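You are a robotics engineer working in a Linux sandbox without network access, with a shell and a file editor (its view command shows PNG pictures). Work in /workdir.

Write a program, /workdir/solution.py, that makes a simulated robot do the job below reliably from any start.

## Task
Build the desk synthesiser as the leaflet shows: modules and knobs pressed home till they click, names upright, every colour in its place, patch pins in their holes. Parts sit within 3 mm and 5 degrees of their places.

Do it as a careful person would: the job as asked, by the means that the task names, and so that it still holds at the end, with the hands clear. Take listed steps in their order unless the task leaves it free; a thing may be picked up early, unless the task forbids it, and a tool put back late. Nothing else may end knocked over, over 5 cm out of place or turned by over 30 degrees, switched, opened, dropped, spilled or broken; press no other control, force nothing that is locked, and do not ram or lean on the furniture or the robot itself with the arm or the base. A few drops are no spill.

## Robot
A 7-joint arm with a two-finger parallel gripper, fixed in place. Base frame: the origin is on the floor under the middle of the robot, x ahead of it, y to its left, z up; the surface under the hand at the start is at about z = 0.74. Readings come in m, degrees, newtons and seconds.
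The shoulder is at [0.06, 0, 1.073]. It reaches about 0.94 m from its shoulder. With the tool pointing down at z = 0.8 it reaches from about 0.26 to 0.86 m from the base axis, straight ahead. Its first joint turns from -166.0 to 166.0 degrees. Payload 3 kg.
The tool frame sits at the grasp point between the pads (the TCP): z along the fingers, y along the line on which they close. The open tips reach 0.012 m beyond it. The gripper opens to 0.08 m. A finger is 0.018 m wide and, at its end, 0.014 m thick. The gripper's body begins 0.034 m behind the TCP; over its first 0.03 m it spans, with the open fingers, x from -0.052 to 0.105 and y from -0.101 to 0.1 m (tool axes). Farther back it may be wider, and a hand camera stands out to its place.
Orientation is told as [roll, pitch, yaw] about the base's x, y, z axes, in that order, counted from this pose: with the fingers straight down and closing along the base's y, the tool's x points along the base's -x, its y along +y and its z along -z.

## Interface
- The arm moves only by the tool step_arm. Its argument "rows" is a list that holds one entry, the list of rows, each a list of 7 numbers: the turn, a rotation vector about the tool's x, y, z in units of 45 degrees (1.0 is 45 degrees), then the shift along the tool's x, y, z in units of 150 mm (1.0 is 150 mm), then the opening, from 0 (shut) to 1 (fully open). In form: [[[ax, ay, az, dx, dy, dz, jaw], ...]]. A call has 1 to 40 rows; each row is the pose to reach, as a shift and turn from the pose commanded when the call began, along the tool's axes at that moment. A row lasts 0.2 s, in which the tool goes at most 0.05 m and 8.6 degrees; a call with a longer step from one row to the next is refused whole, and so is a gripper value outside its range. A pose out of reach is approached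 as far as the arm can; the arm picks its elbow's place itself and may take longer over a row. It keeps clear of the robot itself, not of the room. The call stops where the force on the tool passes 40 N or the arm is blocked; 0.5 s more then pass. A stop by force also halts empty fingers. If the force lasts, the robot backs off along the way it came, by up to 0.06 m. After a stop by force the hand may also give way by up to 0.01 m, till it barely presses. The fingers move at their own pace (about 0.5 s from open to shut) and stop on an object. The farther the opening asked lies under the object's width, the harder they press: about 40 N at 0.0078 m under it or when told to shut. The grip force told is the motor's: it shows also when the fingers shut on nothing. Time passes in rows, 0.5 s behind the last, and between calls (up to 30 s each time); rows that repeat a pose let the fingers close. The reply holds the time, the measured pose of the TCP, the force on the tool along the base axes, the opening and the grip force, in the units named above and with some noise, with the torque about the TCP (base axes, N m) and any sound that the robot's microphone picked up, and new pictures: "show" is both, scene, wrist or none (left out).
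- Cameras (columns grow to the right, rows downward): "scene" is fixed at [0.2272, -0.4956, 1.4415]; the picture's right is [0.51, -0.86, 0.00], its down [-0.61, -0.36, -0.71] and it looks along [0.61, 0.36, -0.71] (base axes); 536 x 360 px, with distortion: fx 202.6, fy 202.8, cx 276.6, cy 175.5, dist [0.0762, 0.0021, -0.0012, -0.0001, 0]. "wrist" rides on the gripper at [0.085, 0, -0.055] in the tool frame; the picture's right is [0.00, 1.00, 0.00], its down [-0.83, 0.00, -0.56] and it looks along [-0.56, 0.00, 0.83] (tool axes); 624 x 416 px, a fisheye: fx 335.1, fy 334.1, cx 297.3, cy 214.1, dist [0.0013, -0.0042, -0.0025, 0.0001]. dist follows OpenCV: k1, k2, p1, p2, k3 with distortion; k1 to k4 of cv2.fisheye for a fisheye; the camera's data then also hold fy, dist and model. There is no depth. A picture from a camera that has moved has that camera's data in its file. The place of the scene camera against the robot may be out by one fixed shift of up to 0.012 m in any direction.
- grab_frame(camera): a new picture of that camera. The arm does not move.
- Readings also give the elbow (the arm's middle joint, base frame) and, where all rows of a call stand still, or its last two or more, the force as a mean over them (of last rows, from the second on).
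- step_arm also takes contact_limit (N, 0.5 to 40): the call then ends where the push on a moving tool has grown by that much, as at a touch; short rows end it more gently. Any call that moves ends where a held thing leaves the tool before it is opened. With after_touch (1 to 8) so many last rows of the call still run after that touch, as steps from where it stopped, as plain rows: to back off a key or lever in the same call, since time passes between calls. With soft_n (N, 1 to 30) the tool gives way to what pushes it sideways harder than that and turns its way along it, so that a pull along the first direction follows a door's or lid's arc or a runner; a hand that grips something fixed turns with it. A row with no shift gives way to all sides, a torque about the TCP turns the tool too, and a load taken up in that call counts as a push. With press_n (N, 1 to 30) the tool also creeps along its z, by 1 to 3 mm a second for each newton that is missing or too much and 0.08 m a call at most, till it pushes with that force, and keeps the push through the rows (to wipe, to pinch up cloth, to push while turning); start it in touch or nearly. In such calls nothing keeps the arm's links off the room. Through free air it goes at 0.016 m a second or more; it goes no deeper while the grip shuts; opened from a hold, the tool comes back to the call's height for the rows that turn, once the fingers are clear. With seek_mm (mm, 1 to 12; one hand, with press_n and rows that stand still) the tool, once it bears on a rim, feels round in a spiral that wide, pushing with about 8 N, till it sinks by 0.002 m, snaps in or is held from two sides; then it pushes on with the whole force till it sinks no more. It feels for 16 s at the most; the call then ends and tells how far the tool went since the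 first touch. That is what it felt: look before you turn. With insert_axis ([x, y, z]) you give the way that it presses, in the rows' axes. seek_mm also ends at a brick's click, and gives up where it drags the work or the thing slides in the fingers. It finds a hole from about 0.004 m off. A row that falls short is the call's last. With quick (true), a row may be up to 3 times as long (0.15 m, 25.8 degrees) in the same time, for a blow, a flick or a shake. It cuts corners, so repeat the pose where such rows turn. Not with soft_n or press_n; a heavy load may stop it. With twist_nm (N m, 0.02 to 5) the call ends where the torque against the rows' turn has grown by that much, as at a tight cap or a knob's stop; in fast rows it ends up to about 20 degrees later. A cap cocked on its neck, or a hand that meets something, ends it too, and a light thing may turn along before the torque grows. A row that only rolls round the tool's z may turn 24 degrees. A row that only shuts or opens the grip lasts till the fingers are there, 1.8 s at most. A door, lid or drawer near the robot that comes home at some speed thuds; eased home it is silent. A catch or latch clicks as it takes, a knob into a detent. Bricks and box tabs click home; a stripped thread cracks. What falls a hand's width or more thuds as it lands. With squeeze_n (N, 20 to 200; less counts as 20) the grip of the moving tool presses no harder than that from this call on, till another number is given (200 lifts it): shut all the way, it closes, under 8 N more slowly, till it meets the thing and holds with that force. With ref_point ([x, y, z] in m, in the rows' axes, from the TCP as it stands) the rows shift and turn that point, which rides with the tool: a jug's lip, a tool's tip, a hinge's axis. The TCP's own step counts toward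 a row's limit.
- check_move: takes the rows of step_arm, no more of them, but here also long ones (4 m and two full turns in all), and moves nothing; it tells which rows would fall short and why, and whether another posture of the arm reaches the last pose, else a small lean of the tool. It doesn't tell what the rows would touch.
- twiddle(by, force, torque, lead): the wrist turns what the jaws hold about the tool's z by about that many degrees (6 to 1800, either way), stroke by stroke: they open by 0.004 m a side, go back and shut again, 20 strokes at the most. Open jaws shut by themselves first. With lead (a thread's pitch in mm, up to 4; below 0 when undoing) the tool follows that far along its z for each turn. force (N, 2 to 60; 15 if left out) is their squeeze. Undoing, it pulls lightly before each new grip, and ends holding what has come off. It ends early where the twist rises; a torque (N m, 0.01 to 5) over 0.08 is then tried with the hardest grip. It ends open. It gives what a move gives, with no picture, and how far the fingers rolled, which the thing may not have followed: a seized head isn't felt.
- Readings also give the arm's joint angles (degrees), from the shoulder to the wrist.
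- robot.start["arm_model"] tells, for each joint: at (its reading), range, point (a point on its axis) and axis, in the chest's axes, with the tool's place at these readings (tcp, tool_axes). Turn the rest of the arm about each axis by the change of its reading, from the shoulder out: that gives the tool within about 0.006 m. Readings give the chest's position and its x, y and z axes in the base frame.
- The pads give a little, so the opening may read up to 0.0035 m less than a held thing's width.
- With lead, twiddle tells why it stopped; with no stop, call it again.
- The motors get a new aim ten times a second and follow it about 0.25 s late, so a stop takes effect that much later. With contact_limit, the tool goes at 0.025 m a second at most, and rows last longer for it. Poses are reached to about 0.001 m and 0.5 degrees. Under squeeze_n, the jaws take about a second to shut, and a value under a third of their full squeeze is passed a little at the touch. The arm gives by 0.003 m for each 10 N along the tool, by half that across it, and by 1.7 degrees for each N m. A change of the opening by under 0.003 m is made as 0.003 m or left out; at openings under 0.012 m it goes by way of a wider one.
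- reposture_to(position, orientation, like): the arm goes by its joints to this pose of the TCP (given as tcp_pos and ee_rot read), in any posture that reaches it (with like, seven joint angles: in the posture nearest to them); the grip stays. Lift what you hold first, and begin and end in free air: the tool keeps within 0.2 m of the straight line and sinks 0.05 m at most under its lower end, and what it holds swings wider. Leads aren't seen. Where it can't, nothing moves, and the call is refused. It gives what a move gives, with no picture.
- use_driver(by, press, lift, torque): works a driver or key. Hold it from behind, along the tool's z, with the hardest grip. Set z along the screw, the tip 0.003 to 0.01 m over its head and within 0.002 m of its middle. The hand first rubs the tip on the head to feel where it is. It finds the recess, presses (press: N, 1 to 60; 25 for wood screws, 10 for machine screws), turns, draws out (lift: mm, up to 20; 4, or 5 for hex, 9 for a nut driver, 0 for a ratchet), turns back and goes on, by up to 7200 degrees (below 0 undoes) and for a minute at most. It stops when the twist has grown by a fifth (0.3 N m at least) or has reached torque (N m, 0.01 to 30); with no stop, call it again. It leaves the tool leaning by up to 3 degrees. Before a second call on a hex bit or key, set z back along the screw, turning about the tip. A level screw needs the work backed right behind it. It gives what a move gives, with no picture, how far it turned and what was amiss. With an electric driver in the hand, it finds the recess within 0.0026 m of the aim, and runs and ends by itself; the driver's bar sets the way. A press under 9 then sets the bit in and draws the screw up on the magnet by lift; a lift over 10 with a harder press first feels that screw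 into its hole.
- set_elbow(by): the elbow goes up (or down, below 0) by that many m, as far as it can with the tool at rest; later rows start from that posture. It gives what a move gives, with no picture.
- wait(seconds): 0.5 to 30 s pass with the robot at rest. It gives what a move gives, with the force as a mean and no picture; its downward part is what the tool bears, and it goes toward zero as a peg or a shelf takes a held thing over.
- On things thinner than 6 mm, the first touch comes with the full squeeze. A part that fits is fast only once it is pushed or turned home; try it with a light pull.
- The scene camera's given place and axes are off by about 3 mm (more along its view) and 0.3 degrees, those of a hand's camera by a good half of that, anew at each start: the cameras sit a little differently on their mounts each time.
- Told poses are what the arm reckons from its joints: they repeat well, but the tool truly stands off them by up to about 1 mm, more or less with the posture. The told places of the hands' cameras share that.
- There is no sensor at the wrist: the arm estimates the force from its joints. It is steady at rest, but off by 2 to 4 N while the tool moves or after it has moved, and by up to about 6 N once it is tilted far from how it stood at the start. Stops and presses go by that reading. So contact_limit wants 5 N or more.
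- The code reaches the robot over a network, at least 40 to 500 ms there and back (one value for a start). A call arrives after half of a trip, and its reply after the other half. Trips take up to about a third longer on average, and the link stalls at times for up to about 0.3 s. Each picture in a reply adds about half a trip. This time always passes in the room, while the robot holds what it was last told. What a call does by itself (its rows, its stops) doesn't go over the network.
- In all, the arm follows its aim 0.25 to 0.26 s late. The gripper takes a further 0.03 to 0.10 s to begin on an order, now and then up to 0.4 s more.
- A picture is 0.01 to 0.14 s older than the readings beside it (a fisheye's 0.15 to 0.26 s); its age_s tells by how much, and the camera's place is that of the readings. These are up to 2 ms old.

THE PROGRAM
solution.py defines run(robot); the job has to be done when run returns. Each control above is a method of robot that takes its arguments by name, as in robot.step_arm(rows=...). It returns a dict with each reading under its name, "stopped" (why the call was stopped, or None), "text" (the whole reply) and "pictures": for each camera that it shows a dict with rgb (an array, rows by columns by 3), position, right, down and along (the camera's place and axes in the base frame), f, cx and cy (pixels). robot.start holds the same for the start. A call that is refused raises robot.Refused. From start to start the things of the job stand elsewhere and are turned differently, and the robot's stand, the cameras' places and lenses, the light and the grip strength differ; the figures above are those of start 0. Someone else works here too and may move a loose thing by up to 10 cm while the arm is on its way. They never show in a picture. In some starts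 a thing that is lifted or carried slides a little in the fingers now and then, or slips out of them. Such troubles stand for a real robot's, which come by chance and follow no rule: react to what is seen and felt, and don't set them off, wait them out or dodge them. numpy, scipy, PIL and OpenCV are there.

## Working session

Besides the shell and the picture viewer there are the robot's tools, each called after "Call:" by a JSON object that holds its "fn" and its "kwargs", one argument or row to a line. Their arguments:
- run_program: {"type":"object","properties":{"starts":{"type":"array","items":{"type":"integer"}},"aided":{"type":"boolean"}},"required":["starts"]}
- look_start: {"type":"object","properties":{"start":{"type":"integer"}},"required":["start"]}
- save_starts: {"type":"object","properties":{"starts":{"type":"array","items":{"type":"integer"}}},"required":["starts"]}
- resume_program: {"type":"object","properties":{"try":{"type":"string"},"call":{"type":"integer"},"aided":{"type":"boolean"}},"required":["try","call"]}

Start 0 reads:
clock: 0.0
tcp_pos: [0.5369, -0.0148, 1.0948]
ee_rot: [0.0, 0.0, 0.0]
wrist_force: [0.0, 0.0, 0.0]
moment: [0.0, 0.0, 0.0]
grip_width: 0.0801
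finger_force: 0.1
joint angles: [-0.6, -13.1, -1.1, 129.6, -0.3, 63.5, -1.5]
elbow: [0.0691, -0.0019, 1.3988]
chest position: [-0.0001, 0.0001, 1.0729]
chest axes: [[1.0, 0.0, 0.0], [0.0, 1.0, 0.0], [0.0, 0.0, 1.0]]
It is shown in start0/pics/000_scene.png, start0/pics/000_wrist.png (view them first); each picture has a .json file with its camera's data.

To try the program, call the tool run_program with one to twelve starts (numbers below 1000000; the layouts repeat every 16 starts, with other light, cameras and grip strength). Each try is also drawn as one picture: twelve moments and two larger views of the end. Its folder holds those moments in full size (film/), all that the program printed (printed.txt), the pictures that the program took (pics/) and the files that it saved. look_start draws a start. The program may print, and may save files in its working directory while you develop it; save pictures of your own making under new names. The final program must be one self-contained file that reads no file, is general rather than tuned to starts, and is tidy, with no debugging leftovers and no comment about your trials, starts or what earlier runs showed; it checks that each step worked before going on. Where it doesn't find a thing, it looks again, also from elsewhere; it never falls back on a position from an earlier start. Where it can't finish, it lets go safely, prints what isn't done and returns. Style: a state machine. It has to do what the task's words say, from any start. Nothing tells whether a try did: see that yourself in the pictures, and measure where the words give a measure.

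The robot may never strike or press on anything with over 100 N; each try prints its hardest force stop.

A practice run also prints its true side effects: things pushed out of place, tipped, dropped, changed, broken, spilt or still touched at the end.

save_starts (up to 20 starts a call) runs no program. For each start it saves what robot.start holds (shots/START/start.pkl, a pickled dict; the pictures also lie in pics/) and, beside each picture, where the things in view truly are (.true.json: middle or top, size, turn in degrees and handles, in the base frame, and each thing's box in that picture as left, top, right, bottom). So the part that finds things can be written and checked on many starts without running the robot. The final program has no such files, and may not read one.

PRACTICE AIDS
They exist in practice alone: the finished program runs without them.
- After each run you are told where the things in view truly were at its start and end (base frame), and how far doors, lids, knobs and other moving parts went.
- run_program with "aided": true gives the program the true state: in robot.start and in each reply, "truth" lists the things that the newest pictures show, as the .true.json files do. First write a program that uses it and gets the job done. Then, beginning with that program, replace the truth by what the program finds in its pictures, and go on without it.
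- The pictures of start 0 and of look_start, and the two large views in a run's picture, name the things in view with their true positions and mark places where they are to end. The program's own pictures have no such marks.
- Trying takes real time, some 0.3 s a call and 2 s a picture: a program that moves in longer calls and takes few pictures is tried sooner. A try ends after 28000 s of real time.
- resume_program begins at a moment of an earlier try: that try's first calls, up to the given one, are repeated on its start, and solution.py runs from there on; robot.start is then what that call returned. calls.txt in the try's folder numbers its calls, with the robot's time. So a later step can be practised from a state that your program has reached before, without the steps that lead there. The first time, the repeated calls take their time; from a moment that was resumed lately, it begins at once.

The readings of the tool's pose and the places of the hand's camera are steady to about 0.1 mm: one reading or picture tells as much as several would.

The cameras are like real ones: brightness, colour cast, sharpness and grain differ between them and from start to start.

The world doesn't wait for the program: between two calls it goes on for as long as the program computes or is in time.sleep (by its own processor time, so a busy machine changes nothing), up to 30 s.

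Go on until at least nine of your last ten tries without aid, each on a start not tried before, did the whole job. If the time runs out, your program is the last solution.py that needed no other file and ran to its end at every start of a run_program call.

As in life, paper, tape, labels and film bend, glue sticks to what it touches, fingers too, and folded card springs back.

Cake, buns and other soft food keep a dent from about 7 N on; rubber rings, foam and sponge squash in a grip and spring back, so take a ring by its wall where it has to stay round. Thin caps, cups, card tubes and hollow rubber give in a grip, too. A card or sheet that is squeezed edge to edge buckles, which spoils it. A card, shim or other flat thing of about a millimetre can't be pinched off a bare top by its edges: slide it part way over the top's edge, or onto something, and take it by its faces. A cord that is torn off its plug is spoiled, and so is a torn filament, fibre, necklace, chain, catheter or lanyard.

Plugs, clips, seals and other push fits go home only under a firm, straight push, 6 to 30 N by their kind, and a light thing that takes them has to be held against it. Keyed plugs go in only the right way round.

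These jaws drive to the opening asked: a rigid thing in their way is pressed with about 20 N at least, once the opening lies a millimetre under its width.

```bash
cd /workdir && ls -laR . | head -50 && cat start0/pics/*.json; nproc; free -g; python3 -c "import cv2, numpy, scipy, sys; print(cv2.__version__, numpy.__version__, scipy.__version__, sys.version)"
```

```text
.:
total 16
drwxr-xr-x  4 agent agent 4096 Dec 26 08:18 .
drwxr-xr-x 22 root  root  4096 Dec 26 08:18 ..
drwxr-xr-x  2 agent agent 4096 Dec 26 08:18 pics
drwxr-xr-x  3 agent agent 4096 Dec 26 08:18 start0

./pics:
total 8
drwxr-xr-x 2 agent agent 4096 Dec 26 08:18 .
drwxr-xr-x 4 agent agent 4096 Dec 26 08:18 ..

./start0:
total 12
drwxr-xr-x 3 agent agent 4096 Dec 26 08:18 .
drwxr-xr-x 4 agent agent 4096 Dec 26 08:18 ..
drwxr-xr-x 2 agent agent 4096 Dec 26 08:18 pics

./start0/pics:
total 696
drwxr-xr-x 2 agent agent   4096 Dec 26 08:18 .
drwxr-xr-x 3 agent agent   4096 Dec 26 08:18 ..
-rw-r--r-- 1 agent agent    277 Jan  1  1970 000_scene.json
-rw-r--r-- 1 agent agent 292437 Jan  1  1970 000_scene.png
-rw-r--r-- 1 agent agent    273 Jan  1  1970 000_wrist.json
-rw-r--r-- 1 agent agent 400028 Jan  1  1970 000_wrist.png
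{"position": [0.2272, -0.4956, 1.4415], "right": [0.5144, -0.8575, 0.0], "down": [-0.6073, -0.3643, -0.706], "along": [0.6054, 0.3632, -0.7082], "f": 202.6, "cx": 276.6, "cy": 175.5, "fy": 202.8, "dist": [0.0762, 0.0021, -0.0012, -0.0001, 0], "model": "radial", "age_s": 0.043}{"position": [0.4511, -0.0151, 1.1503], "right": [-0.0015, 1.0, -0.0008], "down": [0.8278, 0.0018, 0.5609], "along": [0.561, 0.0002, -0.8278], "f": 335.1, "cx": 297.3, "cy": 214.1, "fy": 334.1, "dist": [0.0013, -0.0042, -0.0025, 0.0001], "model": "fisheye", "age_s": 0.191}2
               total        used        free      shared  buff/cache   available
Mem:               3           0           3           0           0           3
Swap:              0           0           0
4.12.0 2.3.5 1.16.1 3.13.15 (main, Aug  5 2026, 12:25:43) [GCC 15.3.0]
```

View /workdir/start0/pics/000_scene.png

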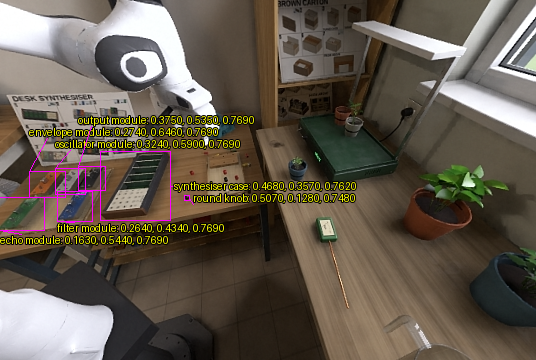

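View /workdir/start0/pics/000_wrist.png

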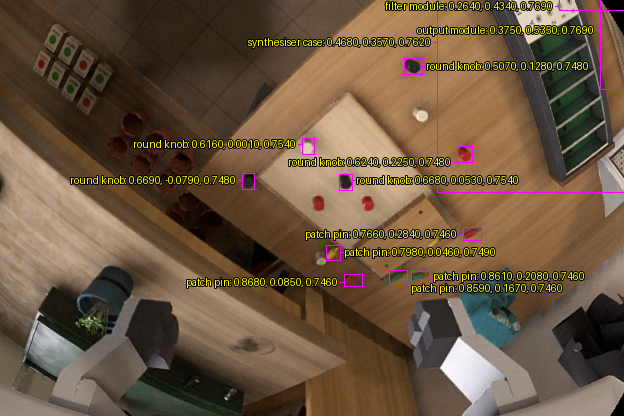

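Call:
{"fn": "save_starts", "kwargs": {
  "starts": [0,1,2,3,4,5,6,7,8,9,10,11,12,13,14,15]
}}

```text
shots/0: start.pkl, pics/000_scene.true.json, pics/000_wrist.true.json
shots/1: start.pkl, pics/000_scene.true.json, pics/000_wrist.true.json
shots/2: start.pkl, pics/000_scene.true.json, pics/000_wrist.true.json
shots/3: start.pkl, pics/000_scene.true.json, pics/000_wrist.true.json
shots/4: start.pkl, pics/000_scene.true.json, pics/000_wrist.true.json
shots/5: start.pkl, pics/000_scene.true.json, pics/000_wrist.true.json
shots/6: start.pkl, pics/000_scene.true.json, pics/000_wrist.true.json
shots/7: start.pkl, pics/000_scene.true.json, pics/000_wrist.true.json
shots/8: start.pkl, pics/000_scene.true.json, pics/000_wrist.true.json
shots/9: start.pkl, pics/000_scene.true.json, pics/000_wrist.true.json
shots/10: start.pkl, pics/000_scene.true.json, pics/000_wrist.true.json
shots/11: start.pkl, pics/000_scene.true.json, pics/000_wrist.true.json
shots/12: start.pkl, pics/000_scene.true.json, pics/000_wrist.true.json
shots/13: start.pkl, pics/000_scene.true.json, pics/000_wrist.true.json
shots/14: start.pkl, pics/000_scene.true.json, pics/000_wrist.true.json
shots/15: start.pkl, pics/000_scene.true.json, pics/000_wrist.true.json
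```

Call:
{"fn": "look_start", "kwargs": {
  "start": 1
}}

```text
clock: 0.0
tcp_pos: [0.4314, 0.2216, 1.0662]
ee_rot: [0.0, 0.0, 0.0]
wrist_force: [0.0, 0.0, 0.0]
moment: [0.0, 0.0, 0.0]
grip_width: 0.0801
finger_force: 0.1
joint angles: [29.1, -19.5, 1.7, 140.2, 0.7, 59.3, 30.3]
elbow: [0.035, -0.0109, 1.3979]
chest position: [-0.0001, -0.0001, 1.0729]
chest axes: [[1.0, -0.0002, 0.0], [0.0002, 1.0, 0.0], [0.0, 0.0, 1.0]]
pictures: runs/002_start1/pics/000_scene.png, runs/002_start1/pics/000_wrist.png
```

```bash
cd /workdir && ls -R shots/0 runs && cat shots/0/pics/000_scene.true.json && echo && cat shots/0/pics/000_wrist.true.json && python3 -c "
import pickle
d=pickle.load(open('shots/0/start.pkl','rb'))
for k,v in d.items():
    if k=='pictures':
        for c,p in v.items():
            print(c,{a:(b if a!='rgb' else b.shape) for a,b in p.items()})
    else: print(k,':',v)
"
```

```text
runs:
002_start1

runs/002_start1:
pics

runs/002_start1/pics:
000_scene.json
000_scene.png
000_wrist.json
000_wrist.png

shots/0:
pics
start.pkl

shots/0/pics:
000_scene.json
000_scene.png
000_scene.true.json
000_wrist.json
000_wrist.png
000_wrist.true.json
{"time_s": 0.0, "things": [{"name": "synthesiser case", "centre": [0.468, 0.357, 0.762], "size": [0.36, 0.14, 0.044], "yaw": -142.0, "tilt": 0, "foot_top_z": [0.74, 0.784], "box": [100, 151, 170, 220]}, {"name": "patch pin", "centre": [0.766, 0.284, 0.746], "size": [0.012, 0.012, 0.033], "yaw": 30.0, "tilt": 90, "foot_top_z": [0.74, 0.752]}, {"name": "patch pin", "centre": [0.868, 0.085, 0.746], "size": [0.012, 0.012, 0.033], "yaw": -34.0, "tilt": 90, "foot_top_z": [0.74, 0.752]}, {"name": "patch pin", "centre": [0.798, 0.046, 0.749], "size": [0.012, 0.012, 0.033], "yaw": 24.0, "tilt": 102, "foot_top_z": [0.738, 0.76]}, {"name":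 "patch pin", "centre": [0.859, 0.167, 0.746], "size": [0.012, 0.012, 0.033], "yaw": -140.0, "tilt": 90, "foot_top_z": [0.738, 0.753]}, {"name": "patch pin", "centre": [0.861, 0.208, 0.746], "size": [0.012, 0.012, 0.033], "yaw": 16.0, "tilt": 90, "foot_top_z": [0.74, 0.752]}, {"name": "oscillator module", "centre": [0.324, 0.59, 0.769], "size": [0.045, 0.128, 0.046], "yaw": -48.0, "tilt": 0, "foot_top_z": [0.746, 0.792], "box": [55, 168, 85, 194]}, {"name": "filter module", "centre": [0.264, 0.434, 0.769], "size": [0.045, 0.128, 0.046], "yaw": -48.0, "tilt": 0, "foot_top_z": [0.746, 0.792], "box": [57, 191, 92, 221]}, {"name": "envelope module", "centre": [0.274, 0.646, 0.769], "size": [0.045, 0.128, 0.046], "yaw": -48.0, "tilt": 0, "foot_top_z": [0.746, 0.792], "box": [29, 171, 65, 197]}, {"name": "echo module", "centre": [0.163, 0.544, 0.769], "size": [0.045, 0.128, 0.046], "yaw": -48.0, "tilt": 0, "foot_top_z": [0.746, 0.792], "box": [-2, 197, 44, 230]}, {"name": "output module", "centre": [0.375, 0.535, 0.769], "size": [0.045, 0.128, 0.046], "yaw": -48.0, "tilt": 0, "foot_top_z": [0.746, 0.792], "box": [78, 166, 105, 190]}, {"name": "round knob", "centre": [0.624, 0.225, 0.748], "size": [0.016, 0.016, 0.017], "yaw": 118.0, "tilt": 0, "foot_top_z": [0.74, 0.757]}, {"name": "round knob", "centre": [0.668, 0.053, 0.754], "size": [0.016, 0.016, 0.017], "yaw": 45.0, "tilt": 0, "foot_top_z": [0.746, 0.763]}, {"name": "round knob", "centre": [0.616, 0.001, 0.754], "size": [0.016, 0.016, 0.017], "yaw": -123.0, "tilt": 0, "foot_top_z": [0.746, 0.763]}, {"name": "round knob", "centre": [0.507, 0.128, 0.748], "size": [0.016, 0.016, 0.017], "yaw": 110.0, "tilt": 0, "foot_top_z": [0.74, 0.757], "box": [184, 195, 189, 200]}, {"name": "round knob", "centre": [0.669, -0.079, 0.748],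 "size": [0.016, 0.016, 0.017], "yaw": -90.0, "tilt": 0, "foot_top_z": [0.74, 0.757]}]}
{"time_s": 0.0, "things": [{"name": "synthesiser case", "centre": [0.468, 0.357, 0.762], "size": [0.36, 0.14, 0.044], "yaw": -142.0, "tilt": 0, "foot_top_z": [0.74, 0.784], "box": [437, -109, 624, 192]}, {"name": "patch pin", "centre": [0.766, 0.284, 0.746], "size": [0.012, 0.012, 0.033], "yaw": 30.0, "tilt": 90, "foot_top_z": [0.74, 0.752], "box": [463, 227, 481, 240]}, {"name": "patch pin", "centre": [0.868, 0.085, 0.746], "size": [0.012, 0.012, 0.033], "yaw": -34.0, "tilt": 90, "foot_top_z": [0.74, 0.752], "box": [344, 274, 362, 286]}, {"name": "patch pin", "centre": [0.798, 0.046, 0.749], "size": [0.012, 0.012, 0.033], "yaw": 24.0, "tilt": 102, "foot_top_z": [0.738, 0.76], "box": [326, 245, 340, 260]}, {"name": "patch pin", "centre": [0.859, 0.167, 0.746], "size": [0.012, 0.012, 0.033], "yaw": -140.0, "tilt": 90, "foot_top_z": [0.738, 0.753], "box": [389, 270, 407, 283]}, {"name": "patch pin", "centre": [0.861, 0.208, 0.746], "size": [0.012, 0.012, 0.033], "yaw": 16.0, "tilt": 90, "foot_top_z": [0.74, 0.752], "box": [411, 271, 429, 281]}, {"name": "oscillator module", "centre": [0.324, 0.59, 0.769], "size": [0.045, 0.128, 0.046], "yaw": -48.0, "tilt": 0, "foot_top_z": [0.746, 0.792]}, {"name": "filter module", "centre": [0.264, 0.434, 0.769], "size": [0.045, 0.128, 0.046], "yaw": -48.0, "tilt": 0, "foot_top_z": [0.746, 0.792], "box": [559, -95, 634, 10]}, {"name": "envelope module", "centre": [0.274, 0.646, 0.769], "size": [0.045, 0.128, 0.046], "yaw": -48.0, "tilt": 0, "foot_top_z": [0.746, 0.792]}, {"name": "echo module", "centre": [0.163, 0.544, 0.769], "size": [0.045, 0.128, 0.046], "yaw": -48.0, "tilt": 0, "foot_top_z": [0.746, 0.792]}, {"name": "output module", "centre": [0.375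, 0.535, 0.769], "size": [0.045, 0.128, 0.046], "yaw": -48.0, "tilt": 0, "foot_top_z": [0.746, 0.792], "box": [600, -16, 659, 89]}, {"name": "round knob", "centre": [0.624, 0.225, 0.748], "size": [0.016, 0.016, 0.017], "yaw": 118.0, "tilt": 0, "foot_top_z": [0.74, 0.757], "box": [457, 146, 472, 162]}, {"name": "round knob", "centre": [0.668, 0.053, 0.754], "size": [0.016, 0.016, 0.017], "yaw": 45.0, "tilt": 0, "foot_top_z": [0.746, 0.763], "box": [339, 174, 352, 190]}, {"name": "round knob", "centre": [0.616, 0.001, 0.754], "size": [0.016, 0.016, 0.017], "yaw": -123.0, "tilt": 0, "foot_top_z": [0.746, 0.763], "box": [302, 138, 314, 154]}, {"name": "round knob", "centre": [0.507, 0.128, 0.748], "size": [0.016, 0.016, 0.017], "yaw": 110.0, "tilt": 0, "foot_top_z": [0.74, 0.757], "box": [404, 58, 422, 74]}, {"name": "round knob", "centre": [0.669, -0.079, 0.748], "size": [0.016, 0.016, 0.017], "yaw": -90.0, "tilt": 0, "foot_top_z": [0.74, 0.757], "box": [242, 173, 254, 189]}]}stopped : None
text : clock: 0.0
tcp_pos: [0.5369, -0.0148, 1.0948]
ee_rot: [0.0, 0.0, 0.0]
wrist_force: [0.0, 0.0, 0.0]
moment: [0.0, 0.0, 0.0]
grip_width: 0.0801
finger_force: 0.1
joint angles: [-0.6, -13.1, -1.1, 129.6, -0.3, 63.5, -1.5]
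elbow: [0.0691, -0.0019, 1.3988]
chest position: [-0.0001, 0.0001, 1.0729]
chest axes: [[1.0, 0.0, 0.0], [0.0, 1.0, 0.0], [0.0, 0.0, 1.0]]
clock : 0.0
tcp_pos : [0.5369, -0.0148, 1.0948]
ee_rot : [0.0, 0.0, 0.0]
wrist_force : [0.0, 0.0, 0.0]
moment : [0.0, 0.0, 0.0]
grip_width : 0.0801
finger_force : 0.1
joint angles : [-0.6, -13.1, -1.1, 129.6, -0.3, 63.5, -1.5]
elbow : [0.0691, -0.0019, 1.3988]
chest position : [-0.0001, 0.0001, 1.0729]
chest axes : [[1.0, 0.0, 0.0], [0.0, 1.0, 0.0], [0.0, 0.0, 1.0]]
scene {'position': array([ 0.2272, -0.4956,  1.4415]), 'right': array([ 0.5144, -0.8575,  0.    ]), 'down': array([-0.6073, -0.3643, -0.706 ]), 'along': array([ 0.6054,  0.3632, -0.7082]), 'f': 202.6, 'cx': 276.6, 'cy': 175.5, 'fy': 202.8, 'dist': array([ 0.0762,  0.0021, -0.0012, -0.0001,  0.    ]), 'model': 'radial', 'age_s': 0.043, 'rgb': (360, 536, 3)}
wrist {'position': array([ 0.4511, -0.0151,  1.1503]), 'right': array([-1.5e-03,  1.0e+00, -8.0e-04]), 'down': array([0.8278, 0.0018, 0.5609]), 'along': array([ 5.610e-01,  2.000e-04, -8.278e-01]), 'f': 335.1, 'cx': 297.3, 'cy': 214.1, 'fy': 334.1, 'dist': array([ 0.0013, -0.0042, -0.0025,  0.0001]), 'model': 'fisheye', 'age_s': 0.191, 'rgb': (416, 624, 3)}
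arm_model : {'at': [-0.56, -13.11, -1.14, 129.63, -0.29, 63.49, -1.53], 'range': [[-164.0, 164.0], [-99.0, 99.0], [-164.0, 164.0], [6.0, 174.0], [-164.0, 164.0], [-33.0, 179.0], [-209.0, 119.0]], 'point': [[0.06, 0.0, 0.0], [0.06, 0.0, 0.0], [-0.0117, 0.0007, 0.3078], [0.0687, -0.0017, 0.3265], [0.4489, -0.0124, 0.2288], [0.4489, -0.0124, 0.2288], [0.5369, -0.0148, 0.1218]], 'axis': [[0.0, 0.0, 1.0], [0.0098, 1.0, 0.0], [-0.2268, 0.0022, 0.9739], [0.0293, 0.9996, 0.0045], [0.8945, -0.0242, -0.4465], [0.027, 0.9996, 0.0], [-0.0002, 0.0, -1.0]], 'slides': [False, False, False, False, False, False, False], 'tcp': [0.5369, -0.0148, 0.0218], 'tool_axes': [[-1.0, 0.0003, 0.0002], [0.0003, 1.0, 0.0], [-0.0002, 0.0, -1.0]]}
```

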